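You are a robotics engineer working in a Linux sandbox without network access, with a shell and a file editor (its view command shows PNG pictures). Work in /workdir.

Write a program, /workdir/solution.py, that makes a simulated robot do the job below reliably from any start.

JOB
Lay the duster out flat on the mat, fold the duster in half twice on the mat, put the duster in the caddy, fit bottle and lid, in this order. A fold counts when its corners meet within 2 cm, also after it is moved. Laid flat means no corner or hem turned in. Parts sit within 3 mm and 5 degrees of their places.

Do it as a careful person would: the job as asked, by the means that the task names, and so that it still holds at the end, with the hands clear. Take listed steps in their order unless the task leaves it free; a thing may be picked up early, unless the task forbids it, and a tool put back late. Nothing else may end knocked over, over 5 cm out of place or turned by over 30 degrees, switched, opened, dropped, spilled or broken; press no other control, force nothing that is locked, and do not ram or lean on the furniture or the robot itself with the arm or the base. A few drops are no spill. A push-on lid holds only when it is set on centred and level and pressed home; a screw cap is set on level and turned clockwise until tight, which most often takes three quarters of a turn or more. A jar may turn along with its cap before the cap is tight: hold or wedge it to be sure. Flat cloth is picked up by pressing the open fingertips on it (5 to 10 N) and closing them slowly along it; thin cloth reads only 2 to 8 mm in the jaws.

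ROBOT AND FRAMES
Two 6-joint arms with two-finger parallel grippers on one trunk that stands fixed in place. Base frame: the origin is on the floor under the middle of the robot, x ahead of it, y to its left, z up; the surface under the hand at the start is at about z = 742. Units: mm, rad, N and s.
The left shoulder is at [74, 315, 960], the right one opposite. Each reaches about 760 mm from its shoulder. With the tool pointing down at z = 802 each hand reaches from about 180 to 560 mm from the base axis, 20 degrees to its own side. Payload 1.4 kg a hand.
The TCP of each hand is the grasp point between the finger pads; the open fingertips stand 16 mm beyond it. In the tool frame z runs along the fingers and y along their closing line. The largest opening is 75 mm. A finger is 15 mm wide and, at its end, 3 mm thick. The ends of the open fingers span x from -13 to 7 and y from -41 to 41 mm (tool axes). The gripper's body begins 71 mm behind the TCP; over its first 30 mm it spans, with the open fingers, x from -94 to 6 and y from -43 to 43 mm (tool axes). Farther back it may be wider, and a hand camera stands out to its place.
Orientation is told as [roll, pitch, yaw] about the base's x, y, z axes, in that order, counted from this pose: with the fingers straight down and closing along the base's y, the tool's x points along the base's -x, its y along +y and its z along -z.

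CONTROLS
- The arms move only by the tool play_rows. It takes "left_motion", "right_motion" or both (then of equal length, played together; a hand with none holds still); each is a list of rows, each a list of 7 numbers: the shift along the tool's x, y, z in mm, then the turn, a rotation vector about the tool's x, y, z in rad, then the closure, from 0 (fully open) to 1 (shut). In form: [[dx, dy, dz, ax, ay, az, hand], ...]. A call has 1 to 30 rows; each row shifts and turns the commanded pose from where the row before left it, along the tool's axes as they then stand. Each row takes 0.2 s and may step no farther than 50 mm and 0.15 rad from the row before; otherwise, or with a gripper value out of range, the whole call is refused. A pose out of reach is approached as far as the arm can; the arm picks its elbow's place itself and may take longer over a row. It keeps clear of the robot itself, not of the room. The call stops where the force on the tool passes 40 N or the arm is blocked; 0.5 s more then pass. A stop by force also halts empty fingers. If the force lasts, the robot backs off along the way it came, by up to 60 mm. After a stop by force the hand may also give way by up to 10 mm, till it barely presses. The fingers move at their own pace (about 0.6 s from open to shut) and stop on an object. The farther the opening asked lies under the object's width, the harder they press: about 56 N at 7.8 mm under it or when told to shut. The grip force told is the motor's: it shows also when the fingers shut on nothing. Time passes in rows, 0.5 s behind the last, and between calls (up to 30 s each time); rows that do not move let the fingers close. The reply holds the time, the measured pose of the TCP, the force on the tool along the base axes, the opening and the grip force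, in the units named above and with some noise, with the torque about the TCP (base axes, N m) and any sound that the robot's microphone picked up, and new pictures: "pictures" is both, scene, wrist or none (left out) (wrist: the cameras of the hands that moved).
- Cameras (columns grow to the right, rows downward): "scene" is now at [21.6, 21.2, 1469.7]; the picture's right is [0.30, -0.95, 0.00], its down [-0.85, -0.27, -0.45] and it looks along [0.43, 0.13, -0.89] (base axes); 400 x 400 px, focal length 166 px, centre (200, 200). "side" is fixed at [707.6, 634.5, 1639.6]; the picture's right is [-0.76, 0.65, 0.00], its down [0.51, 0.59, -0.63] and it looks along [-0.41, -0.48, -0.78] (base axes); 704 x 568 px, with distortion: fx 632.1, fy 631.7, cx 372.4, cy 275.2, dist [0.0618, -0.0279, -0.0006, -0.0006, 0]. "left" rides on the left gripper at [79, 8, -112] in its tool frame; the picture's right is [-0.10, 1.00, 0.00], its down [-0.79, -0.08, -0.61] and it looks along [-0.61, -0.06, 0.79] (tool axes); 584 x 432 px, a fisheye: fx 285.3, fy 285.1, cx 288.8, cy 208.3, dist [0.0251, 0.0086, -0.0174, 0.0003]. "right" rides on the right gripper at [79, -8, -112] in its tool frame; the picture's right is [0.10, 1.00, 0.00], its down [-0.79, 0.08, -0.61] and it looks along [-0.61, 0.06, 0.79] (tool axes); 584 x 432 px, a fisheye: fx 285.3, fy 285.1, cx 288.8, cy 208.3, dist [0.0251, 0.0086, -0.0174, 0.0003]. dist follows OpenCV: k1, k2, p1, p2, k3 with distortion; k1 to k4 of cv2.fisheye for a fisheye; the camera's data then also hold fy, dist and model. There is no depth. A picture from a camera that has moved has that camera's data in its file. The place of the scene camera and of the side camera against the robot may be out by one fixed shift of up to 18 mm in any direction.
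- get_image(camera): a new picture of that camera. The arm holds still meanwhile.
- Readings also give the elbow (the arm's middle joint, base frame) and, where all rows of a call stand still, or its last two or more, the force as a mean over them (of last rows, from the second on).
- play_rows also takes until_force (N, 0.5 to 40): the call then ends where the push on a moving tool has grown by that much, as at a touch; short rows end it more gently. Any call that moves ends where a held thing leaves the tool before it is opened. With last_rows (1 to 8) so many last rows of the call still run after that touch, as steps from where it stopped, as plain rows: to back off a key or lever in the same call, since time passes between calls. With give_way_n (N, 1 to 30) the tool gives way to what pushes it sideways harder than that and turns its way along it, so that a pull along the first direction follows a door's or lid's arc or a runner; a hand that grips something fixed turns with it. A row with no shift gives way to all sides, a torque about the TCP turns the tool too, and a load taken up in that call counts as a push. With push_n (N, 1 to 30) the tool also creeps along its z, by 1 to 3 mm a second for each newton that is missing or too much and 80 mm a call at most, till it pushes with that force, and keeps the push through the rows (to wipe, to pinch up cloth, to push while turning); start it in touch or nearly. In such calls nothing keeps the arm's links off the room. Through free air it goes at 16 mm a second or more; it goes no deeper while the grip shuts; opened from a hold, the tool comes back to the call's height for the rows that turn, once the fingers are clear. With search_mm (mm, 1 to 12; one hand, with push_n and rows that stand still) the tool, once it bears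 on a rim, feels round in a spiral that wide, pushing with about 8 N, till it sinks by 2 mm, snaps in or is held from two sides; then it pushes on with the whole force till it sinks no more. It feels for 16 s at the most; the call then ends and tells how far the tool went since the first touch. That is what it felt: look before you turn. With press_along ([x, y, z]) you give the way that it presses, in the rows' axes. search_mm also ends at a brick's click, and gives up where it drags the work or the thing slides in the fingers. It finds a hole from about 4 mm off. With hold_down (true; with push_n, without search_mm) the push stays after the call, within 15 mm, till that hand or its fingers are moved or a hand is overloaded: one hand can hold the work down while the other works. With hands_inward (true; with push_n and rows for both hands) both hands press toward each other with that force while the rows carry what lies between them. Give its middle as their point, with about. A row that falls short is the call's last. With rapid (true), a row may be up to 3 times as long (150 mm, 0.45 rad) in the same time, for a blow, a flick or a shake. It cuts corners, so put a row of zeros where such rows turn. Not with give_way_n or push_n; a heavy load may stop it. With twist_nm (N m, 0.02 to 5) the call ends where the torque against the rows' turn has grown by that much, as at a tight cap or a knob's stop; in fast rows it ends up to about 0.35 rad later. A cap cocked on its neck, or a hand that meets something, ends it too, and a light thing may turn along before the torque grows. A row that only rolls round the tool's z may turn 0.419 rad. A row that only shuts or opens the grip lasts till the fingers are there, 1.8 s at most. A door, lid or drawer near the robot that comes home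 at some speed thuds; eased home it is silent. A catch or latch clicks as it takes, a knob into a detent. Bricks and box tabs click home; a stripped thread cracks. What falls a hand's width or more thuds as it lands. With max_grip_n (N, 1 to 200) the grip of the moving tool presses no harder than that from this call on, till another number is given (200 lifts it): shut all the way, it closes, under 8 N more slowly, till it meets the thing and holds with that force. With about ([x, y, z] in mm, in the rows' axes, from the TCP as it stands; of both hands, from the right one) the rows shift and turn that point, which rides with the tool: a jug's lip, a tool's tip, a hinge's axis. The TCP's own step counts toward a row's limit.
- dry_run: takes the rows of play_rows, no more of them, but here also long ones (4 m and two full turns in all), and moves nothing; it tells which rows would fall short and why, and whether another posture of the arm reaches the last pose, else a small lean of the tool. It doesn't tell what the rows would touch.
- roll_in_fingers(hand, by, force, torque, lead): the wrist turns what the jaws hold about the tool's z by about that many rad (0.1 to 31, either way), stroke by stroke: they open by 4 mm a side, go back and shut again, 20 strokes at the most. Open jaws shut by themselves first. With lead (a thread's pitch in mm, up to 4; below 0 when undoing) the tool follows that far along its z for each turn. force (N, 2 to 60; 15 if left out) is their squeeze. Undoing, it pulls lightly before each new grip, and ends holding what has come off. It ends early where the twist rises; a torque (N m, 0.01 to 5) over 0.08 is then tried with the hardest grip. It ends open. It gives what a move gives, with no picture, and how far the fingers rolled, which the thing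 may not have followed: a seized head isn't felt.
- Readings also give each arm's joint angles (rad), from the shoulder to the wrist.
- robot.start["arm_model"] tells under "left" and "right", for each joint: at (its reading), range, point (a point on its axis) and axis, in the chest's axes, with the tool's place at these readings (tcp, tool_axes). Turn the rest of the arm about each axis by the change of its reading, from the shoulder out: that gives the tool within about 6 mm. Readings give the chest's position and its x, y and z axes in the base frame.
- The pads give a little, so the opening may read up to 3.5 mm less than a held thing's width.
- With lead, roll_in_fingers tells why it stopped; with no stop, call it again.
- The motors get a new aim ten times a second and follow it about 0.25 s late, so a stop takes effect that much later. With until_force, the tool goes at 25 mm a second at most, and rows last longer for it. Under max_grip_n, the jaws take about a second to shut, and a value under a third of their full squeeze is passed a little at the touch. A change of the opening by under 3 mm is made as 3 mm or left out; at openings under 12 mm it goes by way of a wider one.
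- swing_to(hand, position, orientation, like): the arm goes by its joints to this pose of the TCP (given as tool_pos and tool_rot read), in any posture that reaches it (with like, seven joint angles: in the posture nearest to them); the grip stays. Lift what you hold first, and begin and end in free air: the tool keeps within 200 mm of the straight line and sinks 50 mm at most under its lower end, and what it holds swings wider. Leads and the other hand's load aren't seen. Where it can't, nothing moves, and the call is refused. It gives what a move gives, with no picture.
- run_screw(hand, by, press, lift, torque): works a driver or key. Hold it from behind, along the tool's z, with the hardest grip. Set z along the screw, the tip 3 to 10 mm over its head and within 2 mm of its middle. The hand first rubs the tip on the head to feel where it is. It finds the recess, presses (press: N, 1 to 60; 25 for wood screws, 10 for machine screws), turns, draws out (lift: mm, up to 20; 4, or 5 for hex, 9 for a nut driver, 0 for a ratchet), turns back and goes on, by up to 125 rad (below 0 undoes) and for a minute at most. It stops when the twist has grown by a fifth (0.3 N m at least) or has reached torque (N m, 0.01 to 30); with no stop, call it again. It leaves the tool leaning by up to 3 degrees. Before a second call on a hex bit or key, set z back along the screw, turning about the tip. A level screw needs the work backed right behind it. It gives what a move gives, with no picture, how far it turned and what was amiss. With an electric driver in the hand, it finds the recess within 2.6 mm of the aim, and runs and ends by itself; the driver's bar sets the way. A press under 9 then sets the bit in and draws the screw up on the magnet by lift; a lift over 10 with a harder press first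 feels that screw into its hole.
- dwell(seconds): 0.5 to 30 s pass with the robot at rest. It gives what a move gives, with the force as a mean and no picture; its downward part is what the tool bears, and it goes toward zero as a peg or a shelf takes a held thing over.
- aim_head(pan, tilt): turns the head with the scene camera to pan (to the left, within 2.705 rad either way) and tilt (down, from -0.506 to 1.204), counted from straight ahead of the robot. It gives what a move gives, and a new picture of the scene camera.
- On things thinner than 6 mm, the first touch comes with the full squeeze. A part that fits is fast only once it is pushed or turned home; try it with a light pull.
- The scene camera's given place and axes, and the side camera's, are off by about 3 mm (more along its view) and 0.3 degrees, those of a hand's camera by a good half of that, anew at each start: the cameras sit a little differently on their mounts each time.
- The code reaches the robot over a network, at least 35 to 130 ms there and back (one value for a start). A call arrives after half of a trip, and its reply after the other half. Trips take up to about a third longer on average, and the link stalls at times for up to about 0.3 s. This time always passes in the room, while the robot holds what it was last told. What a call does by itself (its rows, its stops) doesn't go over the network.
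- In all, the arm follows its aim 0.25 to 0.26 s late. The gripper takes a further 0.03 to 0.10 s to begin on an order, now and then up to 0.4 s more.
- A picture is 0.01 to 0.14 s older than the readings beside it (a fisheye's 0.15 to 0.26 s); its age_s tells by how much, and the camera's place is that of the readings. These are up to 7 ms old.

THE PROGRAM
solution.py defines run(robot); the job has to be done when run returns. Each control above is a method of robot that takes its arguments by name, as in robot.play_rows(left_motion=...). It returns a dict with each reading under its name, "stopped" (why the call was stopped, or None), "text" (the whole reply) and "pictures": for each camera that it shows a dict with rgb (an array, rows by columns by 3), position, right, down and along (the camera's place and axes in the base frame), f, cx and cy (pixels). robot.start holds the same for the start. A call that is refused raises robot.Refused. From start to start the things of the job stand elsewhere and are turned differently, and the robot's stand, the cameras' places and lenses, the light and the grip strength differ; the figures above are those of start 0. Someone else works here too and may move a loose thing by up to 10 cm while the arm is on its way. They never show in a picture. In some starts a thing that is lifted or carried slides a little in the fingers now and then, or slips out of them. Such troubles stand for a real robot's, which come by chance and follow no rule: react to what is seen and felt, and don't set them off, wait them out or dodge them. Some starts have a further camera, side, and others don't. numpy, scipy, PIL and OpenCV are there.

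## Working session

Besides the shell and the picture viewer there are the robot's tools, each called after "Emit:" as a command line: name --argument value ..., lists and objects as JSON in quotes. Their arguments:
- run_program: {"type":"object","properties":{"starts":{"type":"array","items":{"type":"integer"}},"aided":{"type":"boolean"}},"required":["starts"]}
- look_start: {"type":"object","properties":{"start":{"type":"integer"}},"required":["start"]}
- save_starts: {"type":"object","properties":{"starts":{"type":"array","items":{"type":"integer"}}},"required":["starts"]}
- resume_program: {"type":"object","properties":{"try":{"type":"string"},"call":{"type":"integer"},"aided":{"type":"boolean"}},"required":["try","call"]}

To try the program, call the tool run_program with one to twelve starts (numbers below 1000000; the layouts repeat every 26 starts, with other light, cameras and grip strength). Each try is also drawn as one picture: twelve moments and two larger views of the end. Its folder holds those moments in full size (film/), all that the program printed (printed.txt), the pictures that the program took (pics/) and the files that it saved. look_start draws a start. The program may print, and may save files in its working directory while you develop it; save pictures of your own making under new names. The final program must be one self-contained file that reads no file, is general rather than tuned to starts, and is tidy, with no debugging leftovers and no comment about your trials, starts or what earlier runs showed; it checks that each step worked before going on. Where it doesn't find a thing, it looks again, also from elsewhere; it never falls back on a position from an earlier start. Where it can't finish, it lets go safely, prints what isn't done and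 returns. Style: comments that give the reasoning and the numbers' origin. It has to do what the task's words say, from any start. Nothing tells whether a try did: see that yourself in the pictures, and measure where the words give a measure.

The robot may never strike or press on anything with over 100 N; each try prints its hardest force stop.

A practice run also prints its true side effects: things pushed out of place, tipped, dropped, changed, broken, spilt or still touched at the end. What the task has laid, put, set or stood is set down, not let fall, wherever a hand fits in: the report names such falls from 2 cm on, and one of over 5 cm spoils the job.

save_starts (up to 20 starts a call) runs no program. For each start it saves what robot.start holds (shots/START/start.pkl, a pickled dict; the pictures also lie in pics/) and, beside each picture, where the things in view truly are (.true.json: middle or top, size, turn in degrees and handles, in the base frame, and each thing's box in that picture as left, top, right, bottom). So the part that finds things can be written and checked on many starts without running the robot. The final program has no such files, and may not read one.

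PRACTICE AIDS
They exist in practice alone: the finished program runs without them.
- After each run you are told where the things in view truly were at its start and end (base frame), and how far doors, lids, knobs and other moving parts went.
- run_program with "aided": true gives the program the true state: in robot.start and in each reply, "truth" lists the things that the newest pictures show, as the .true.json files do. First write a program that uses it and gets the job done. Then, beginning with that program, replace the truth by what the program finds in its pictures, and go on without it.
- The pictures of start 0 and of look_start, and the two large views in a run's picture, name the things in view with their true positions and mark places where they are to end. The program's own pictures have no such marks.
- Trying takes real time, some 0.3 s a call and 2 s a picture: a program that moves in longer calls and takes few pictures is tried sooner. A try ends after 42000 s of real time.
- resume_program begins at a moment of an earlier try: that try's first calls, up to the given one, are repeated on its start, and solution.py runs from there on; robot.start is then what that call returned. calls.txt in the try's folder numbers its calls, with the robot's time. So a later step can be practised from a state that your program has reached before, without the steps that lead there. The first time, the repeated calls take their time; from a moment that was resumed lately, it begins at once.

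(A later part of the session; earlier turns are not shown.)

```bash
cd /workdir; ls; ls runs | tail -20; wc -l src/*.py; cat build.sh
```

```text
av.py
build.sh
caldata.pkl
cz.py
e1.py
e10.py
e11.py
e12.py
e13.py
e14.py
e15.py
e17.py
e2.py
e3.py
e4.py
e5.py
e6.py
e7.py
e8.py
e9.py
ed.py
fk.py
hs.py
hv.py
hw.py
hx.py
kin.py
ld.py
lg.sh
lib.py
lr.sh
mock.py
mont.py
mot0.py
mres.py
old
pics
q
rr.py
runs
rv.py
shots
show_truth.py
sm.py
solution.py
src
start0
t1.py
t10.py
t11.py
t12.py
t13.py
t14.py
t15.py
t16.py
t17.py
t18.py
t19.py
t2.py
t20.py
t21.py
t22.py
t23.py
t24.py
t25.py
t26.py
t27.py
t28.py
t29.py
t3.py
t30.py
t31.py
t32.py
t33.py
t34.py
t35.py
t36.py
t37.py
t38.py
t39.py
t4.py
t40.py
t41.py
t42.py
t43.py
t44.py
t45.py
t46.py
t47.py
t48.py
t49.py
t5.py
t50.py
t51.py
t52.py
t53.py
t54.py
t55.py
t56.py
t57.py
t58.py
t59.py
t6.py
t60.py
t7.py
t8.py
t9.py
tr.py
v
vis.py
vw.py
vw2.py
019_start45
020_start45
021_start45
022_start45
023_start45
024_start45
025_start45
026_start50
027_start50
028_start50
029_start50
030_start50
031_start50
032_start50
033_start50
034_start50
035_start50
036_start50
037_start50
038_start50
   109 src/dev.py
   279 src/p01_geometry.py
   187 src/p02_camera.py
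   451 src/p03_arm.py
   125 src/p04_looking.py
   204 src/p05_parts_sight.py
   166 src/p06_cloth_sight.py
   248 src/p07_pinching.py
   372 src/p08_opening.py
   403 src/p09_folding.py
   404 src/p10_parts_work.py
    10 src/p11_main.py
  2958 total
#!/bin/bash
cd /workdir
cat src/p[0-9]*.py | grep -v '#DEV$' > lib.py
if [ "$1" = dev ]; then cat src/p[0-9]*.py src/dev.py $2 > solution.py; else cp lib.py solution.py; fi
python3 -c "import ast;ast.parse(open('solution.py').read());ast.parse(open('lib.py').read())"
```

```bash
cd /workdir; cat src/p09_folding.py
```

```text
# ----------------------------------------------------------------------------
# Folding the duster and putting it away
#
# The first fold is draped: the duster is pinched on its middle line and lifted,
# so that its halves hang against each other, and is then laid down trailing.
# The strip that this gives would hang in flutes, so its end is laid over instead.
# ----------------------------------------------------------------------------

FOLD_BITE = 44.0
HANG = DUSTER / 2 - FOLD_BITE / 2       # what hangs below the jaws


class Drape(TwoHands):
    """The way in which both hands lift the duster by a fold and lay it down around `centre`.

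    They turn it by about `slant`, so that the strip points away from the robot: only so can both get
    at its far end. It is drawn toward the side of the hand at that end, which then keeps its hold."""

    def __init__(self, rig, stances, centre, slant):
        super().__init__(stances)
        self.rig, self.centre, self.slant, self.far = rig, centre, slant, "left" if slant < 0 else "right"
        self.twist, self.way, across = wrap(slant + np.pi / 2 - self.line), -along(slant), along(slant + np.pi / 2)
        self.end = centre + (HANG - DUSTER / 4) * self.way
        self.strip = Square(centre, heading(self.way), (DUSTER / 4 - 2, DUSTER / 2))
        # The run is as long as the room allows; what it has beyond HANG drags the hems straight.
        for self.run in range(240, 150, -10):
            self.start = self.end - self.run * self.way
            hems = self.start + np.outer((1, -1), across) * (self.width / 2 + 20)
            if rig.floor.outside(hems).max() < 20 and hems[:, 0].min() > 235:
                break

    def held(self, middle, height, share=1.0, swing=0.0):
        return {hand: Stance(s.tips, s.yaw, self.stances[hand].pitch, self.stances[hand].roll).swung(-swing * self.way).eased(hand)
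                for hand, s in self.over(middle, height, share * self.twist, self.width + 2).items()}

    def lifting(self):
        return [(self.held(self.middle, height, 0), 16) for height in (90, HANG + 40)]

    def laying(self):
        return [(self.held(self.middle + share * (self.start - self.middle), HANG + 30, share), 24) for share in (0.33, 0.67, 1)] + \
            [(self.held(self.start + 70 * self.way, HANG - 20), 20), (self.held(self.end - 35 * self.way, 26, 1, 0.3), 20),
             (self.held(self.end, 13, 1, 0.3), 12)]

    def cost(self):
        """Of turning the hands against the cloth, leaning them, coming near things, and a short run."""
        cost = (240 - self.run) / 100
        for stances in (self.held(self.start, HANG + 30), self.held(self.end + 30 * self.way, 13)):
            leans = [stance.lean(hand) for hand, stance in stances.items()]
            if None in leans or min(body_gap(hand, inverse(hand, *s.leant(hand, lean))[0])
                                    for (hand, s), lean in zip(stances.items(), leans)) < 0:
                return np.inf
            cost += sum(leans) + max(-self.rig.stance_gap(stances), 0) / 10
            cost += sum(abs(wrap(s.yaw - self.stances[hand].yaw - self.twist)) for hand, s in stances.items())
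        return cost

    def perform(self):
        rig = self.rig
        say('drape', self.centre, 'twist', self.twist, 'way', self.way * 100, 'run', self.run, 'width', self.width, 'cost', float(self.cost())) #DEV
        rig.line(*self.lifting(), still=2)
        dev_look(rig, [], 'draped') #DEV
        if len(holding(rig)) < 2:
            raise Failed("the duster slipped out of the jaws")
        rig.line(*self.laying(), still=1)
        rig.settle(SIDE, tries=1)
        dev_look(rig, SIDE, 'laid') #DEV
        self.release(OTHER[self.far])

    def release(self, hand):
        """The ridge that was in the jaws still stands; the rear finger tips it over forward."""
        rig = self.rig
        rig.grip({hand: 26}, still=1)
        rig.line((rig.shifted([hand], at(42 * self.way, 0)), 10), (rig.shifted([hand], at(44 * self.way, 45)), 20))
        rig.arms[hand].grip = None


def folded(duster, way, folds):
    """The rectangle of a duster with so many neat folds, its first axis toward the last one; else None.

    The layers can't be told apart from above, but where two corners miss each other, the outline
    is longer by half as much, or no rectangle."""
    box = duster.rectangle(way)
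    stray = box.outside(duster.border)
    excess = 2 * box.half - ((143, 293), (143, 143))[folds - 1]
    dev_fold(DEV['rig'], duster, box, stray) #DEV
    return box if excess.min() > -12 and excess.max() < 20 and np.abs(stray).max() < 20 else None


def strain(rig, stances):
    """How awkward {hand: stance} is: leans and turned-back yaws in rad, and more where room is short."""
    cost, angles = 0.0, {}
    for hand, stance in stances.items():
        eased = stance.eased(hand)
        lean = eased.lean(hand)
        if lean is None:
            return np.inf
        angles[hand] = inverse(hand, *eased.leant(hand, lean))[0]
        room = rig.room_gap(hand, angles[hand])
        cost += lean + abs(wrap(eased.yaw - stance.yaw)) + max(14 - room, 0) / 25 + max(-room, 0) / 3
    return cost + max(-rig.arms_gap(angles), 0) / 4


def easiest(rig, options):
    """Of options (cost, {hand: stance}, ...), the one of least cost and strain, as (both together, its index)."""
    best = np.inf, 0
    for index in np.argsort([option[0] for option in options]):
        cost, *steps = options[index]
        if cost >= best[0]:
            break
        for stances in steps:
            cost += strain(rig, stances) / len(steps) if cost < best[0] else 0
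        best = min(best, (cost, index))
    return best


def standing_corner(view, guess, hem, down):
    """Where a picture shows the corner of an upright piece of cloth near this guess; None if it doesn't.

    Its edges run about along `hem` and `down` from it. The depth is taken from their plane."""
    uv = view.project([guess, guess + 10 * hem, guess + 10 * down])
    out, radius = -unit(unit(uv[1] - uv[0]) + unit(uv[2] - uv[0])), view.focal[0] * 42 / norm(guess - view.p)
    pixels = np.vstack([np.argwhere(part)[:, ::-1] for part in blobs(view.yellow(), 300)] + [uv[:1] - radius * out])
    pixels = pixels[np.linalg.norm(pixels - uv[0], axis=1) < radius + 1]
    tip = pixels[np.argmax(pixels @ out)] + out
    ray, normal = view.rot @ view.rays(tip)[0], np.cross(hem, down)
    return view.p + ray * ((guess - view.p) @ normal) / (ray @ normal) if norm(tip - uv[0]) < radius - 3 else None


class Doubling:
    """The way in which the strip's far end is laid over onto its near end.

    A new pinch would take only the top layer. But the `first` hand still holds the closed edge, from
    which both layers hang alike, and lifts it over the diagonal. That stands both hems on edge,
    and the `second` hand takes them by their faces beside the open corner."""

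    ASTRIDE, SLIDING = 56.0, 14.0   # the second hand's openings
    HOLD = 22.0, 19.0               # its hold: from the corner, and over the hems
    ARC = [(-0.35, 0.68), (0.05, 0.85), (0.45, 0.68), (0.78, 0.36), (1, 0)]     # a little inside the taut circle

    def __init__(self, rig, strip):
        self.rig, self.first = rig, "left" if strip.axes[0][1] > 0 else "right"
        self.second, (self.width, self.length) = OTHER[self.first], 2 * strip.half
        self.across, self.way = strip.axes[0], -np.sign(strip.axes[1][0]) * strip.axes[1]
        self.origin = strip.centre - (self.length * self.way + self.width * self.across) / 2
        self.corner, self.end = self.place(4, 4, 14), self.place(self.length, 0, 0)
        self.diagonal = unit(self.way + self.across)
        # Just so high that the hems are taut and upright. Any higher, and the inner one falls away from the outer.
        self.lifted = Stance(self.place(75, self.width - 73, 98), heading(-self.diagonal), 0.6)
        cost, stance = self.astride(self.corner)
        hem = self.hem_from(self.corner)[0]
        self.hold = self.HOLD
        # The hems slope when they are gripped. Unless that hand then brings them level, the open edge sags in a flute.
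        leans = [lean for lean in product((0.6, 0.75, 0.9), (0, 0.15, 0.3), (0.7, 0.55, 0.4, 0.25, 0.1)) if sum(lean[:2]) > 0.7]
        more, index = easiest(rig, [(np.abs(np.subtract(lean, (0.6, stance.pointing() @ hem, 0.7))) @ (0.3, 2, 0.6),
                                     self.carried(lean, 1, 0), self.carried(lean, *self.ARC[2])) for lean in leans])
        self.lean, self.cost = leans[index], cost + more

    def place(self, onward, across, height):
        """Counted from the far end's open corner."""
        return at(self.origin + onward * self.way + across * self.across, MAT_Z + height)

    def for_second(self, options):
        cost, index = easiest(self.rig, [(cost, {self.first: self.lifted, self.second: stance}) for cost, stance in options])
        return cost, options[index][1]

    def watching(self):
        """The second hand looks at the face of the lifted end."""
        return self.for_second([(back / 200 + height / 100 - pitch, Stance(self.place(back, -back, height), heading(self.across - self.way), pitch))
                                for back, height, pitch in product((35, 55, 75), (65, 90), (0.55, 0.4, 0.25))])[1]

    def hem_from(self, corner):
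        """The ways along the standing hems, and from them down into the cloth."""
        hem, diagonal = unit(self.lifted.tips - corner), at(self.diagonal, 0)
        return hem, unit(diagonal - hem * (hem @ diagonal))

    def astride(self, corner):
        """The second hand about the hems, as (cost, stance): so far up them that its lower finger clears the strip."""
        (hem, down), options, back = self.hem_from(corner), [], np.sign(cross2(self.way, self.across))
        for off, pitch in product((0, 0.2, 0.4), (0.85, 0.7, 0.55, 0.4)):
            stance = Stance(corner + 38 * hem + 18 * down, heading(self.diagonal) + back * off, pitch, back * 0.15).eased(self.second)
            rot = stance.leant(self.second, stance.lean(self.second) or 0)[1]
            askew = np.arccos(min(abs(rot[:, 1] @ np.cross(hem, down)), 1))
            stance = stance_of(stance.tips - rot @ (-3, 0, TIP), rot)
            lacking = max(MAT_Z + 11 + abs(rot[2, 1]) * self.ASTRIDE / 2 - stance.tips[2], 0)
            options.append((2.5 * askew + 1.5 * abs(rot[:, 2] @ hem - 0.1), stance.moved(lacking * hem / hem[2])))
        return self.for_second(options)

    def carried(self, lean, onward, up):
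        """Both hands at a point of the arc, which is told in radii from the new fold.

        The roll in the first hand's jaws ends up pointing the other way, so that hand makes half a turn, as far as it can."""
        stances = {}
        for hand, (across, held), inward in zip((self.first, self.second), ((self.width - 17, 15), self.hold),
                                                (-lean[0] * self.across, lean[1] * self.across)):
            radius = self.length / 2 - held
            tips = self.end[:2] + (onward * radius - self.length / 2) * self.way + across * self.across
            yaw = wrap(heading(inward if hand == self.first else self.across) - bearing(hand, tips)) - (hand == self.first) * SIDE[hand] * onward * np.pi / 2
            stance = Stance(at(tips, MAT_Z + 18 + up * (radius - 12)), bearing(hand, tips) + np.clip(yaw, -1.85, 1.85))
            stances[hand] = stance.swung(inward - (hand == self.second) * lean[2] * max(onward, 0) * self.way)
        return stances

    def take_hems(self):
        """The second hand finds the standing corner, and shuts on the hems beside it."""
        rig, arm = self.rig, self.rig.arms[self.second]
        rig.line(({self.second: self.watching()}, 25), still=3)
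        corner = standing_corner(rig.look(self.second), self.corner, *self.hem_from(self.corner))
        dev_at(self, 'lifted', [], corner) #DEV
        if corner is None:
            return False
        (hem, down), (cost, stance) = self.hem_from(corner), self.astride(corner)
        if cost > 5:
            return False
        arm.grip, above = Grip(None, stance, self.ASTRIDE, np.zeros(2), cost), {self.second: stance.moved(-58 * down)}
        rig.line((above, 22), still=1)
        rig.line(({self.second: stance.moved(-24 * down)}, 14), ({self.second: stance}, 10), still=1)
        rig.settle([self.second], tries=2)
        dev_at(self, 'astride', [self.second], 'err', (arm.tips() - stance.tips).round().tolist(), 'cost', float(cost), 'level', float(arm.pose()[1][:, 2] @ hem), 'askew', float(np.arccos(abs(arm.pose()[1][:, 1] @ np.cross(hem, down)))), 'roll', float(arm.pose()[1][2, 1])) #DEV
        # With the jaws nearly shut it can slide down to the corner, whose tips then cannot splay.
        rig.rub({self.second: np.zeros(3)}, {self.second: self.SLIDING}, 0, 5)
        rig.line(({self.second: stance.moved(corner + np.dot(self.HOLD, (hem, down)) - stance.tips)}, 6), still=1)
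        rig.settle([self.second], tries=2)
        self.hold = (arm.tips() - corner) @ hem, (arm.tips() - corner) @ down
        dev_at(self, 'slid', [self.second], np.array(self.hold)) #DEV
        rig.grip({self.second: 0}, still=2)
        dev_at(self, 'shut', []) #DEV
        if self.second in holding(rig):
            return True
        rig.grip({self.second: self.ASTRIDE / 2})
        rig.line((above, 14))
        rig.grip({self.second: self.ASTRIDE})
        arm.grip = None
        return False

    def perform(self):
        rig = self.rig
        say('doubling', self.first, 'cost', float(self.cost), 'lean', self.lean, 'origin', self.origin, 'way', self.way * 100) #DEV
        rig.arms[self.second].closure = 1 - self.ASTRIDE / OPENING
        rig.swing({self.second: self.watching()})
        dev_at(self, 'before', []) #DEV
        low = rig.arms[self.first].stance
        half_way = {self.first: Stance(self.place(45, self.width - 48, 60), heading(-self.across - 2 * self.way), 0.45)}
        rig.line((half_way, 14), ({self.first: self.lifted}, 14), still=1)
        rig.settle([self.first], tries=2)
        if not any(self.first in holding(rig) and self.take_hems() for _ in range(2)):
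            rig.line(({self.second: self.watching()}, 25))
            rig.line((half_way, 14), ({self.first: low}, 12))
            let_go(rig, [self.first], 10)
            raise Failed("the hand got no hold on both hems")
        legs = [(self.carried(self.lean, *point), 15) for point in self.ARC]
        rig.line(*legs[:2], still=3)
        if len(holding(rig)) < 2:
            raise Failed("the duster slipped out of the jaws")
        # The pinch has shifted the strip a little, so its near corner is looked for anew.
        corners = [c.tip for c in Sighting(rig.look(self.second), self.end, 80).corners
                   if c.out @ unit(self.way - self.across) > 0.75 and norm(c.tip - self.end) < 45]
        self.end = min(corners, key=lambda tip: norm(tip - self.end), default=self.end)
        dev_at(self, 'top', [], len(corners), self.end) #DEV
        rig.line(*[(self.carried(self.lean, *point), step) for point, step in zip(self.ARC[2:], (15, 12, 8))], still=1)
        rig.settle(SIDE, tries=2)
        dev_at(self, 'laid', [self.second]) #DEV
        # What stood in the jaws springs forward and flat as they make way.
        rig.grip(dict.fromkeys(SIDE, 26), still=1)
        rig.line((rig.shifted(SIDE, at(28 * self.way, 8)), 8), (rig.shifted(SIDE, at(24 * self.way, 90)), 25))
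        for arm in rig.arms.values():
            arm.grip = None


def plan_folds(rig, box):
    """Grips on the middles of the side hems, and the drape from there that leaves the second fold easy."""
    choices, plans, tried, best = [], [], set(), (np.inf, None, None)
    for hand, side in SIDE.items():
        spot = Spot(box.place((0, side * box.half[1])), side * box.axes[1])
        grips = grips_at(rig, hand, spot, -15 * spot.out, box.axes[0], FOLD_BITE)
        choices.append({grip.stance.yaw > 0: grip for grip in grips[::-1]}.values())   # the best that faces each way
    for slant in rig.floor.yaw + np.array([-1.4, -1.27, -1.1, -0.9, 0.9, 1.1, 1.27, 1.4]):
        extent = DUSTER / 2 * np.abs(left_of(along(slant))) + DUSTER / 4 * np.abs(along(slant))
        for centre in {tuple(rig.floor.nearest(wish, extent - 5).round()) for wish in product((415, 430, 445), (-110, -50, 0, 50, 110))}:
            for left, right in product(*choices):
                drape = Drape(rig, {"left": left.stance, "right": right.stance}, np.array(centre), slant)
                if np.cos(drape.stances[drape.far].yaw + drape.twist) > 0:  # else that hand could not turn on
                    plans.append((left.cost + right.cost + drape.cost(), {"left": left, "right": right}, drape))
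    for cost, grips, drape in sorted(plans, key=lambda plan: plan[0]):
        layout = *drape.centre, drape.slant
        if cost + 2 < best[0] and layout not in tried:    # no second fold comes cheaper than that
            tried.add(layout)
            best = min(best, (cost + Doubling(rig, drape.strip).cost, grips, drape), key=lambda b: b[0])
    if best[1] is None:
        raise Failed("the duster's hems are out of reach")
    say('plan', float(best[0]), [(h, g.stance.tips, round(g.stance.yaw, 2), round(g.stance.pitch, 1)) for h, g in best[1].items()]) #DEV
    return best[1:]


def fold_twice(rig, duster):
    """Both hands fold the flat duster; gives the packet as it should now lie."""
    grips, plan = plan_folds(rig, duster.rectangle(rig.floor.axes[0]))
    if len(pinch(rig, grips)) < 2:
        raise Failed("the hands got no hold on the duster's hems")
    drape = Drape(rig, {hand: arm.stance for hand, arm in rig.arms.items()}, plan.centre, plan.slant)
    drape.perform()
    views = look_at(rig, [OTHER[drape.far]], spread_over(drape.strip, MAT_Z), 320) + [rig.look(drape.far)]
    duster = Duster(views, drape.centre)
    duster.border = duster.border[np.linalg.norm(duster.border - rig.arms[drape.far].tips()[:2], axis=1) > 55]
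    strip = folded(duster, drape.way, 1)
    save_state(rig, '1_%d' % DEV['calls']) #DEV
    if strip is None or drape.far not in holding(rig):
        drape.release(drape.far)
        raise Failed("the first fold is not neat")
    doubling = Doubling(rig, strip)
    doubling.perform()
    return Square(doubling.place(0.75 * doubling.length, doubling.width / 2, 0), heading(-doubling.way), DUSTER / 4)


def put_away(rig, packet):
    """Takes the folded duster by the roll of its last fold, and trails it round and over the caddy's rim.

    Hanging free it would droop and lose its shape, so its tail stays down all the way."""
    park(rig, ["left"])
    locate_caddy(rig)
    dev_packet(rig, packet, 'before', []) #DEV
    hand, caddy, out = "right", rig.caddy, packet.axes[0]
    way = min([*caddy.axes, *-caddy.axes], key=lambda axis: axis[1])
    twist = wrap(heading(way) - heading(out))
    # One finger stands on the mat before the roll and is drawn to the other, so that it gathers every layer.
    spot = Spot(packet.place((packet.half[0], 0)), out, raised=True)
    grip = min(grips_at(rig, hand, spot, -18 * out, -out, 56, drawn=True, layers=4), default=None,
               key=lambda g: g.cost + 2 * max(abs(wrap(g.stance.yaw + twist)) - 1.6, 0))
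    if grip is None or not pinch(rig, {hand: grip}, lift=16):
        raise Failed("the hand got no hold on the folded duster")
    dev_packet(rig, packet, 'held', [hand]) #DEV
    # Pulled sideways by its edge, a square turns about a point 120 mm behind that; cloth lags by a seventh.
    stance = rig.arms[hand].stance
    pivot = stance.tips[:2] - 120 * out
    ahead = np.clip(cross2(caddy.centre - pivot, way) / cross2(out, way), 0, 140) if abs(twist) > 0.3 else 0
    path = [(pivot + min(1.5 * share, 1) * ahead * out + 120 * along(heading(out) + 1.17 * share**1.5 * twist), share**1.5 * twist)
            for share in np.linspace(0.1, 1, 10)]
    turned = (path[-1][0] - caddy.centre) @ way + RIM_HALF
    aside = path[-1][0] - caddy.centre - (turned - RIM_HALF) * way
    path += [(caddy.centre + (past - RIM_HALF) * way + aside * ramp(past, 40, min(turned, 0)), twist)
             for past in np.linspace(turned, 148, 14)[1:]]
    legs = []
    for place, turn_so_far in path:
        past = (place - caddy.centre) @ way + RIM_HALF
        foremost = past + DUSTER / 4 * abs(np.sin(twist - turn_so_far))
        z = min(np.interp(foremost, (-130, -40), (772, 832)), np.interp(past, (45, 95, 122, 148), (832, 786, 766, 758)))
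        legs.append(({hand: Stance(at(place, z), wrist_yaw(hand, place, stance.yaw + turn_so_far))}, 14))
    if DEV.get('stages'): #DEV
        for part in (legs[:5], legs[5:10], legs[10:13], legs[13:15], legs[15:17], legs[17:19], legs[19:21]): rig.line(*part); dev_packet(rig, packet, 'carried', [hand]) #DEV
        legs = legs[21:] #DEV
    rig.line(*legs, still=1)
    dev_packet(rig, packet, 'inside', [hand]) #DEV
    if hand not in holding(rig):
        raise Failed("the duster slipped out of the jaws")
    rig.rub({hand: at(-10 * way, 3)}, {hand: 26}, 0, 3)
    rise(rig, [hand])
    return way


def lies_in_caddy(rig, way):
    """Still folded, and wholly below and within the rim, so that the lid will fit."""
    view = look_at(rig, ["right"], spread_over(rig.caddy, 770), 330)[0]
    duster = Duster([view], rig.caddy.centre, 200)
    at_rim = view.on_plane(view.project(np.c_[duster.border, np.full(len(duster.border), CLOTH_Z)]), RIM_Z)
    say('in caddy', float(rig.caddy.outside(at_rim).max())) #DEV
    dev_packet(rig, duster.rectangle(way), 'after', []) #DEV
    return folded(duster, way, 2) is not None and rig.caddy.outside(at_rim).max() < 2


def stow_duster(rig):
    """Opens, folds and stows the duster. Each step starts from a new look, and a fold that is not neat is undone."""
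    opener, work = Opener(rig), work_square(rig)
    packet, strayed = None, False
    packet = DEV.pop('resume', None) #DEV
    for _ in range(70):
        try:
            expected, packet = packet, None
            square = Square(expected.centre, expected.yaw, 100) if expected else Square(work.centre, work.yaw, work.half + 30)
            duster = None if strayed else survey(rig, SIDE, square, 320 if expected else 420)
            if duster is None or rig.mat.outside(duster.centre) > 0:
                strayed = False
                fetch(rig)
                continue
            packet = expected and folded(duster, expected.axes[0], 2)
            if not packet: dev_round(rig, duster) #DEV
            if expected and not packet and DEV.get('once'): raise TimeUp() #DEV
            if packet or opener.is_done(duster): save_state(rig, '%d_%d' % (2 * bool(packet), DEV['calls'])) #DEV
            if packet:
                way = put_away(rig, packet)
                if lies_in_caddy(rig, way):
                    return
                if DEV.get('once'): raise TimeUp() #DEV
                packet, strayed = None, True
            elif opener.is_done(duster):
                opener = Opener(rig)
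                packet = fold_twice(rig, duster)
            else:
                opener.step(duster)
        except Failed as failure:
            print("while handling the duster:", failure)
            say('FAILED', failure) #DEV
            if DEV.get('once'): raise TimeUp() #DEV
            retreat(rig)
    raise Failed("the duster is not folded and in the caddy")
```

```bash
cd /workdir; cat e17.py; cat src/dev.py; cat hx.py; cat runs/038_start50/dev.txt | tail -60
```

```text
def claim():
    for n in range(99):
        try: os.mkdir('/workdir/q/%d' % n); return n
        except FileExistsError: pass
def run(robot):
    robot = Spy(robot)
    try:
        rig = load_state('/workdir/runs/037_start50/state_2_57.pkl', robot); rig.take(robot.start); DEV['rig'] = rig; DEV['t'] = robot.start['t']; DEV['limit'] = DEV['t']+110
        DEV['side'] = 1; n = claim(); V = VARS[n % len(VARS)]; DEV.update(V); say('VARIANT', n, V)
        packet = Square((374.7, 24.1), 0.38, (74.1, 73.8))
        way = put_away(rig, packet); lies_in_caddy(rig, way)
    except TimeUp: say('TIME UP')
VARS=[dict(stages=1)]


# ---- development only ----
import pickle, os, time
DEV = dict(views=[], truth=None, t=0, calls=0, log=[], rig=None)
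def say(*a):
    s = ' '.join(np.array2string(np.asarray(x), precision=1, suppress_small=True) if isinstance(x, np.ndarray) else ('%.2f' % x if isinstance(x, float) else str(x)) for x in a)
    with open('dev.txt', 'a') as f: f.write('[%d %.0fs] %s\n' % (DEV['calls'], DEV['t'], s))
class TimeUp(BaseException): pass
class Spy:
    def __init__(s, robot): s.r = robot; s.start = robot.start; s.Refused = robot.Refused; DEV['truth'] = robot.start.get('truth')
    def __getattr__(s, n):
        f = getattr(s.r, n)
        def g(**k):
            if DEV['t'] > DEV.get('limit', 1e9): raise TimeUp()
            r = f(**k); DEV['calls'] += 1; DEV['t'] = r.get('t', DEV['t'])
            if r.get('truth'):
                old = {t['name'] + ('T' if 'top' in t else ''): t for t in DEV['truth'] or []}
                old.update({t['name'] + ('T' if 'top' in t else ''): t for t in r['truth']}); DEV['truth'] = list(old.values())
            if r.get('stopped'): say('STOPPED', r['stopped'], '|', r.get('text','')[:0])
            if 'sound' in r.get('text', '') or 'heard' in r.get('text', ''): say('SOUND', [l for l in r['text'].split('\n') if 'sound' in l or 'heard' in l])
            return r
        return g
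def truth(name, top=False):
    for t in DEV['truth'] or []:
        if t['name'] == name and ('top' in t) == top: return t
def keep(view, label=''):
    d = {k: (np.packbits(v) if k == 'covered' else v) for k, v in view.__dict__.items() if k not in ('smooth', 'share', 'rgb')}
    os.makedirs('views', exist_ok=True); n = len(DEV['views']); DEV['views'].append(0)
    cv2.imwrite('views/%03d.png' % n, view.rgb[:, :, ::-1])
    pickle.dump((d, label, DEV['truth'], DEV['calls'], DEV['rig'] and DEV['rig'].mat and DEV['rig'].mat.__dict__), open('views/%03d.pkl' % n, 'wb'))
    du = truth('duster')
    say('view', n, label, getattr(view, 'hand', ''), getattr(view, 'support', ''), *([view.surprise * [1, 1, 1, 57, 57, 57]] if hasattr(view, 'surprise') else []), *([np.array(du['own_corners']).astype(int).tolist(), du['lies_open']] if du else []))
    return view
_look = Rig.look
def _look2(self, hand, *a, **k):
    DEV['rig'] = self
    import sys
    v=_look(self, hand, *a, **k); v.hand=hand; v.width=self.arms[hand].width
    return keep(v, sys._getframe(1).f_code.co_name.replace('<listcomp>','look_at'))
Rig.look = _look2
def side_view(rig, label='side'):
    if 'side' in rig.robot.start['pictures'] or DEV.get('side'): return keep(View(rig.robot.get_image(camera='side')['pictures']['side']), label)
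def _flat(o):
    if isinstance(o, Spy): return None
    if type(o).__name__ in globals() and hasattr(o, '__dict__'): return ('__obj__', type(o).__name__, _flat(o.__dict__))
    if isinstance(o, dict): return {k: _flat(v) for k, v in o.items()}
    if isinstance(o, (list, tuple)): return type(o)(_flat(v) for v in o)
    return o
def _unflat(o):
    if isinstance(o, tuple) and len(o) == 3 and isinstance(o[0], str) and o[0] == '__obj__':
        x = object.__new__(globals()[o[1]]); x.__dict__.update(_unflat(o[2])); return x
    if isinstance(o, dict): return {k: _unflat(v) for k, v in o.items()}
    if isinstance(o, (list, tuple)): return type(o)(_unflat(v) for v in o)
    return o
def save_state(obj, name):
    pickle.dump((_flat(obj), DEV['truth']), open('state_%s.pkl' % name, 'wb')); say('STATE', name)
def load_state(path, robot):
    obj, DEV['truth'] = pickle.load(open(path, 'rb')); obj = _unflat(obj); getattr(obj, 'rig', obj).robot = robot; return obj
try: DEV['var']=int(os.getcwd().split('start')[-1].split('_')[0])
except Exception: DEV['var']=0
def offset(rig):
    return at(rig.mat.centre-np.array(truth('mat',True)['top'][:2]),0)
def own(rig):
    return np.array(truth('duster')['own_corners'])+offset(rig)
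def dev_pinch(rig,grips,shifts):
    for h,g in grips.items():
        c=g.spot or Spot(g.stance.tips,None); d=np.linalg.norm(own(rig)[:,:2]-c.tip[:2]-shifts[h][:2],axis=1) if truth('duster') else np.zeros(1)
        say('PINCH',h,type(c).__name__,c.tip,'q',float(getattr(c,'quality',0)),'angle',float(getattr(c,'angle',0)),'own',int(d.argmin()),float(d.min()),'bite',g.bite,'draw',g.draw,'cost',float(g.cost),'yaw',int(np.degrees(wrap(g.stance.yaw))),'pitch',g.stance.pitch,'shift',shifts[h],'err',rig.arms[h].tips()-g.stance.tips-shifts[h],'F',rig.arms[h].force)
def dev_look(rig,hands,label):
    if not DEV.get('looks',1): return
    for h in hands:
        v=View(rig.robot.get_image(camera=h)['pictures'][h]); a=rig.arms[h]; a.calibration.correct(v,a.read,a.q,a.lag(),None); v.hand=h; v.width=a.width
        keep(v,label); say('  tips',h,a.tips(),'w',a.width)
    if label in ('hang','draped','carried','inside','tent','shaken','unshaken') and not side_view(rig,label+'_side'):
        keep(View(rig.robot.get_image(camera='scene')['pictures']['scene']),label+'_scene')
def gaps(rig):
    c=own(rig); return np.array([np.linalg.norm(c[i]-c[j]) for i,j in ((0,1),(1,2),(2,3),(3,0),(0,2),(1,3))])
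def dev_fold(rig,duster,box,stray):
    if 'plan' in DEV and box.half.max()<110 and rig.mat.outside(box.centre)<0: dev_at(DEV['plan'],'after',[])
    say('FOLD size',2*box.half,'at',box.centre,'yaw',box.yaw,'stray',float(stray.min()),float(stray.max()),'spread',duster.spread,*(['gaps',gaps(rig),'top',truth('duster')['top_z'],'open',truth('duster')['lies_open']] if truth('duster') else []))
def dev_part(rig,hand,part):
    rig.look(hand,learn=False); dev_parts(rig)
def dev_parts(rig):
    if truth('caddy'):
        c=Square(truth('caddy',True)['top'],np.radians(truth('caddy',True)['yaw']+90),0)
        say('  TRUE', *[x for n in ('polish bottle','caddy lid') for x in (n,c.local(truth(n)['centre']),truth(n)['foot_top_z'],truth(n)['yaw'],truth(n)['tilt'])],'caddy',truth('caddy')['centre'],truth('caddy')['yaw'])
def dev_round(rig,duster):
    n=DEV['round']=DEV.get('round',-1)+1
    du=truth('duster')
    say('ROUND',n,'spread',duster.spread,*(['true',du['lies_open'],'top',du['top_z'],'gaps',gaps(rig)] if du else []),'unseen',duster.unseen,[round(float(c.quality),2) for c in duster.corners[:4]])

def dev_at(p,label,hands,*more):
    rig=p.rig; dev_look(rig,hands,'near')
    if label in ('lifted','top','laid') and DEV.get('looks',1): side_view(rig,label+'_side')
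    if not truth('duster'): return
    loc=lambda c: np.c_[(c[...,:2]-p.origin)@p.way,(c[...,:2]-p.origin)@p.across,c[...,2]-MAT_Z].round().astype(int).tolist()
    if label=='before': DEV['ids']=np.argsort(own(rig)[:,:2]@p.way); DEV['plan']=p
    ids=DEV['ids']; a,b=rig.arms[p.first],rig.arms[p.second]
    say('AT',label,'moving',ids[:2].tolist(),loc(own(rig)[ids[:2]]),'static',loc(own(rig)[ids[2:]]),'A',loc(a.tips()[None]),'B',loc(b.tips()[None]),'w',a.width,b.width,'F',(a.force.round().tolist(),b.force.round().tolist()) if label in('top','laid') else '',*[loc(m[None]) if isinstance(m,np.ndarray) and m.shape==(3,) else m for m in more])
def dev_packet(rig,box,label,hands):
    dev_look(rig,hands,'near')
    if DEV.get('looks',1) and label!='carried': side_view(rig,label+'_side') or hands or dev_look(rig,['right'],'near')
    if truth('duster'):
        c=own(rig); tips=rig.arms['right'].tips()
        if label=='before': DEV['order']=np.argsort(c[:,2]); DEV['hand']=np.sign(cross2(box.axes[0],c.mean(0)[:2]-box.centre))
        u=box.axes[0] if label in ('before','held','after') else along(heading(tips-c.mean(0))+DEV['hand']*0.55)
        d=c[DEV['order']]-c[DEV['order'][0]]
        say('PK',label,'(short,inward,z)',np.c_[d[:,:2]@u,-DEV['hand']*d[:,:2]@left_of(u),d[:,2]].round().astype(int).tolist()[1:],'at',c.mean(0),'max',gaps(rig).max(),'head',heading(u),'tips',tips,'w',rig.arms['right'].width)
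import sys
from ld import *
# hx.py run cols scale s:i ... : whole pictures, own corners marked; side views are cropped round the duster
run=sys.argv[1]; cols=int(sys.argv[2]); sc=float(sys.argv[3]); ims=[];labs=[]
for a in sys.argv[4:]:
    s,i=a.split(':'); v=load(run,s,int(i))
    if v is None: continue
    im=v.rgb[:,:,::-1].copy(); C=getattr(v,'C',None)
    if C is not None and v.fisheye is None: C=C-v.off
    if v.fisheye is None and C is not None:
        c=v.project(np.array(v.truth['duster']['centre'])[None])[0].astype(int); x0,y0=max(c[0]-117,0),max(c[1]-86,0); im=cv2.resize(im[y0:y0+173,x0:x0+234],(584,432),interpolation=cv2.INTER_CUBIC); uv=(v.project(C)-(x0,y0))*2.5
    elif C is not None: uv=v.project(C)
    else: uv=[]; im=cv2.resize(im,(584,432))
    for j,p in enumerate(uv): p=tuple(int(np.clip(x,-99,999)) for x in p); cv2.circle(im,p,2,(0,0,255),-1); cv2.putText(im,str(j),p,0,.6,(0,0,255),1)
    ims.append(cv2.convertScaleAbs(im,alpha=min(2.,215/np.percentile(im,99)))); labs.append(a+' '+v.label)
mont(ims,cols,'v/a.png',sc,labs)
[0 379s] VARIANT 0 {'stages': 1}
[3 385s] view 0 look_at right 176 [-0.1 -0.6 -0.1 -0.1  0.  -0.1] [[349, -69, 756], [333, -70, 743], [333, -72, 746], [332, -70, 748]] 0.27
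[4 385s] view 1 before_side   [[349, -69, 756], [333, -70, 743], [333, -72, 746], [332, -70, 748]] 0.27
[4 385s] PK before (short,inward,z) [[-1, -2, 3], [-1, 0, 5], [15, -5, 13]] at [336.2 -70.3 748.2] max 20.64 head 0.38 tips [ 431.6 -228.2 1042.2] w 0.00
[6 391s] view 2 pinch right 229 [-0.5 -1.3  0.3 -0.1  0.   0. ] [[349, -69, 756], [333, -70, 743], [333, -72, 746], [332, -70, 748]] 0.27
[10 397s] PINCH right Spot [443.5  51.6 744. ] q 0.00 angle 0.00 own 0 153.61 bite 56 draw 28.00 cost 0.08 yaw 111 pitch 0.10 shift [0. 0. 0.] err [-1.7 -0.7 -2.7] F [-4.3 -3.   7.9]
[12 400s] lifted [8.8]
[13 400s] view 3 near right 0 [0. 0. 0. 0. 0. 0.] [[360, -75, 751], [339, -73, 743], [337, -75, 745], [337, -74, 747]] 0.23
[13 400s]   tips right [400.4  37.8 758.7] w 8.80
[14 400s] view 4 held_side   [[360, -75, 751], [339, -73, 743], [337, -75, 745], [337, -74, 747]] 0.23
[14 400s] PK held (short,inward,z) [[-3, -1, 2], [-2, 0, 4], [19, -10, 8]] at [342.7 -74.3 746.5] max 23.77 head 0.38 tips [400.4  37.8 758.7] w 8.80
[16 404s] view 5 near right 0 [0. 0. 0. 0. 0. 0.] [[393, -76, 748], [372, -60, 743], [373, -63, 746], [374, -61, 747]] 0.24
[16 404s]   tips right [497.4 -18.6 783.9] w 9.10
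[16 404s] PK carried (short,inward,z) [[2, -3, 3], [2, -1, 4], [24, -12, 5]] at [377.5 -65.1 746. ] max 26.87 head -0.18 tips [497.4 -18.6 783.9] w 9.10
[18 408s] view 6 near right 0 [0. 0. 0. 0. 0. 0.] [[352, -69, 743], [353, -36, 743], [352, -40, 746], [352, -40, 748]] 0.15
[18 408s]   tips right [377.9 -74.5 768.3] w 8.80
[18 408s] PK carried (short,inward,z) [[4, -2, 3], [4, -2, 5], [32, -8, 0]] at [351.7 -46.3 745. ] max 33.02 head -1.37 tips [377.9 -74.5 768.3] w 8.80
[20 410s] view 7 near right 0 [0. 0. 0. 0. 0. 0.] [[325, -77, 743], [347, -40, 743], [344, -43, 746], [344, -43, 748]] 0.21
[20 410s]   tips right [ 400.6 -130.8  809.4] w 8.80
[20 410s] PK carried (short,inward,z) [[3, -3, 3], [3, -3, 5], [35, -26, 0]] at [339.5 -50.8 745. ] max 43.05 head -1.47 tips [ 400.6 -130.8  809.4] w 8.80
[22 412s] view 8 near right 0 [0. 0. 0. 0. 0. 0.] [[336, -142, 745], [353, -89, 743], [350, -92, 746], [352, -96, 747]] 0.19
[22 412s]   tips right [ 415.3 -172.4  827.6] w 8.80
[22 412s] PK carried (short,inward,z) [[2, -4, 3], [7, -3, 4], [47, -29, 2]] at [ 347.2 -104.8  745.2] max 55.70 head -1.33 tips [ 415.3 -172.4  827.6] w 8.80
[24 413s] view 9 near right 0 [0. 0. 0. 0. 0. 0.] [[349, -167, 753], [366, -120, 743], [362, -122, 747], [369, -132, 747]] 0.20
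[24 413s]   tips right [ 431.7 -215.7  831.9] w 8.80
[24 413s] PK carried (short,inward,z) [[1, -4, 4], [12, 1, 4], [43, -25, 10]] at [ 361.  -135.3  747.5] max 50.97 head -1.40 tips [ 431.7 -215.7  831.9] w 8.80
[26 415s] view 10 near right 0 [0. 0. 0. 0. 0. 0.] [[354, -176, 785], [376, -145, 743], [372, -146, 744], [380, -155, 749]] 0.22
[26 415s]   tips right [ 438.4 -257.8  816.7] w 8.80
[26 415s] PK carried (short,inward,z) [[1, -4, 1], [10, 4, 6], [30, -23, 42]] at [ 370.  -155.6  755.2] max 56.65 head -1.53 tips [ 438.4 -257.8  816.7] w 8.80
[28 416s] view 11 near right 0 [0. 0. 0. 0. 0. 0.] [[353, -223, 751], [370, -201, 774], [374, -201, 790], [381, -204, 780]] 0.20
[28 416s]   tips right [ 438.2 -301.7  778.7] w 8.80
[28 416s] PK carried (short,inward,z) [[0, 4, 16], [4, 11, 6], [21, -19, -23]] at [ 369.  -207.3  773.8] max 49.46 head -1.49 tips [ 438.2 -301.7  778.7] w 8.80
[30 418s] view 12 near right 0 [0. 0. 0. 0. 0. 0.] [[354, -256, 749], [370, -204, 745], [371, -202, 748], [380, -215, 749]] 0.28
[30 418s]   tips right [ 442.3 -344.8  757.8] w 8.80
[31 418s] view 13 inside_side   [[354, -256, 749], [370, -204, 745], [371, -202, 748], [380, -215, 749]] 0.28
[31 418s] PK inside (short,inward,z) [[-2, 1, 3], [11, 10, 4], [52, -15, 4]] at [ 368.2 -219.3  747.8] max 56.62 head -1.59 tips [ 442.3 -344.8  757.8] w 8.80
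[35 425s] view 14 look_at right 151 [-0.1 -0.6  0.  -0.1 -0.  -0. ] [[353, -255, 750], [370, -204, 745], [371, -201, 748], [380, -215, 749]] 0.29
[35 425s] in caddy -19.73
[36 425s] view 15 after_side   [[353, -255, 750], [370, -204, 745], [371, -201, 748], [380, -215, 749]] 0.29
[36 425s] PK after (short,inward,z) [[-3, 1, 3], [11, 10, 4], [51, -16, 5]] at [ 368.  -218.8  748. ] max 56.96 head -1.58 tips [ 507.8 -327.4  957.1] w 0.00
[36 425s] FOLD size [160.3 153.5] at [ 439.  -279.4] yaw -1.58 stray -7.53 8.88 spread 0.29 gaps [54.   4.4 16.7 48.3 57.  15.4] top 772.00 open 0.29
```

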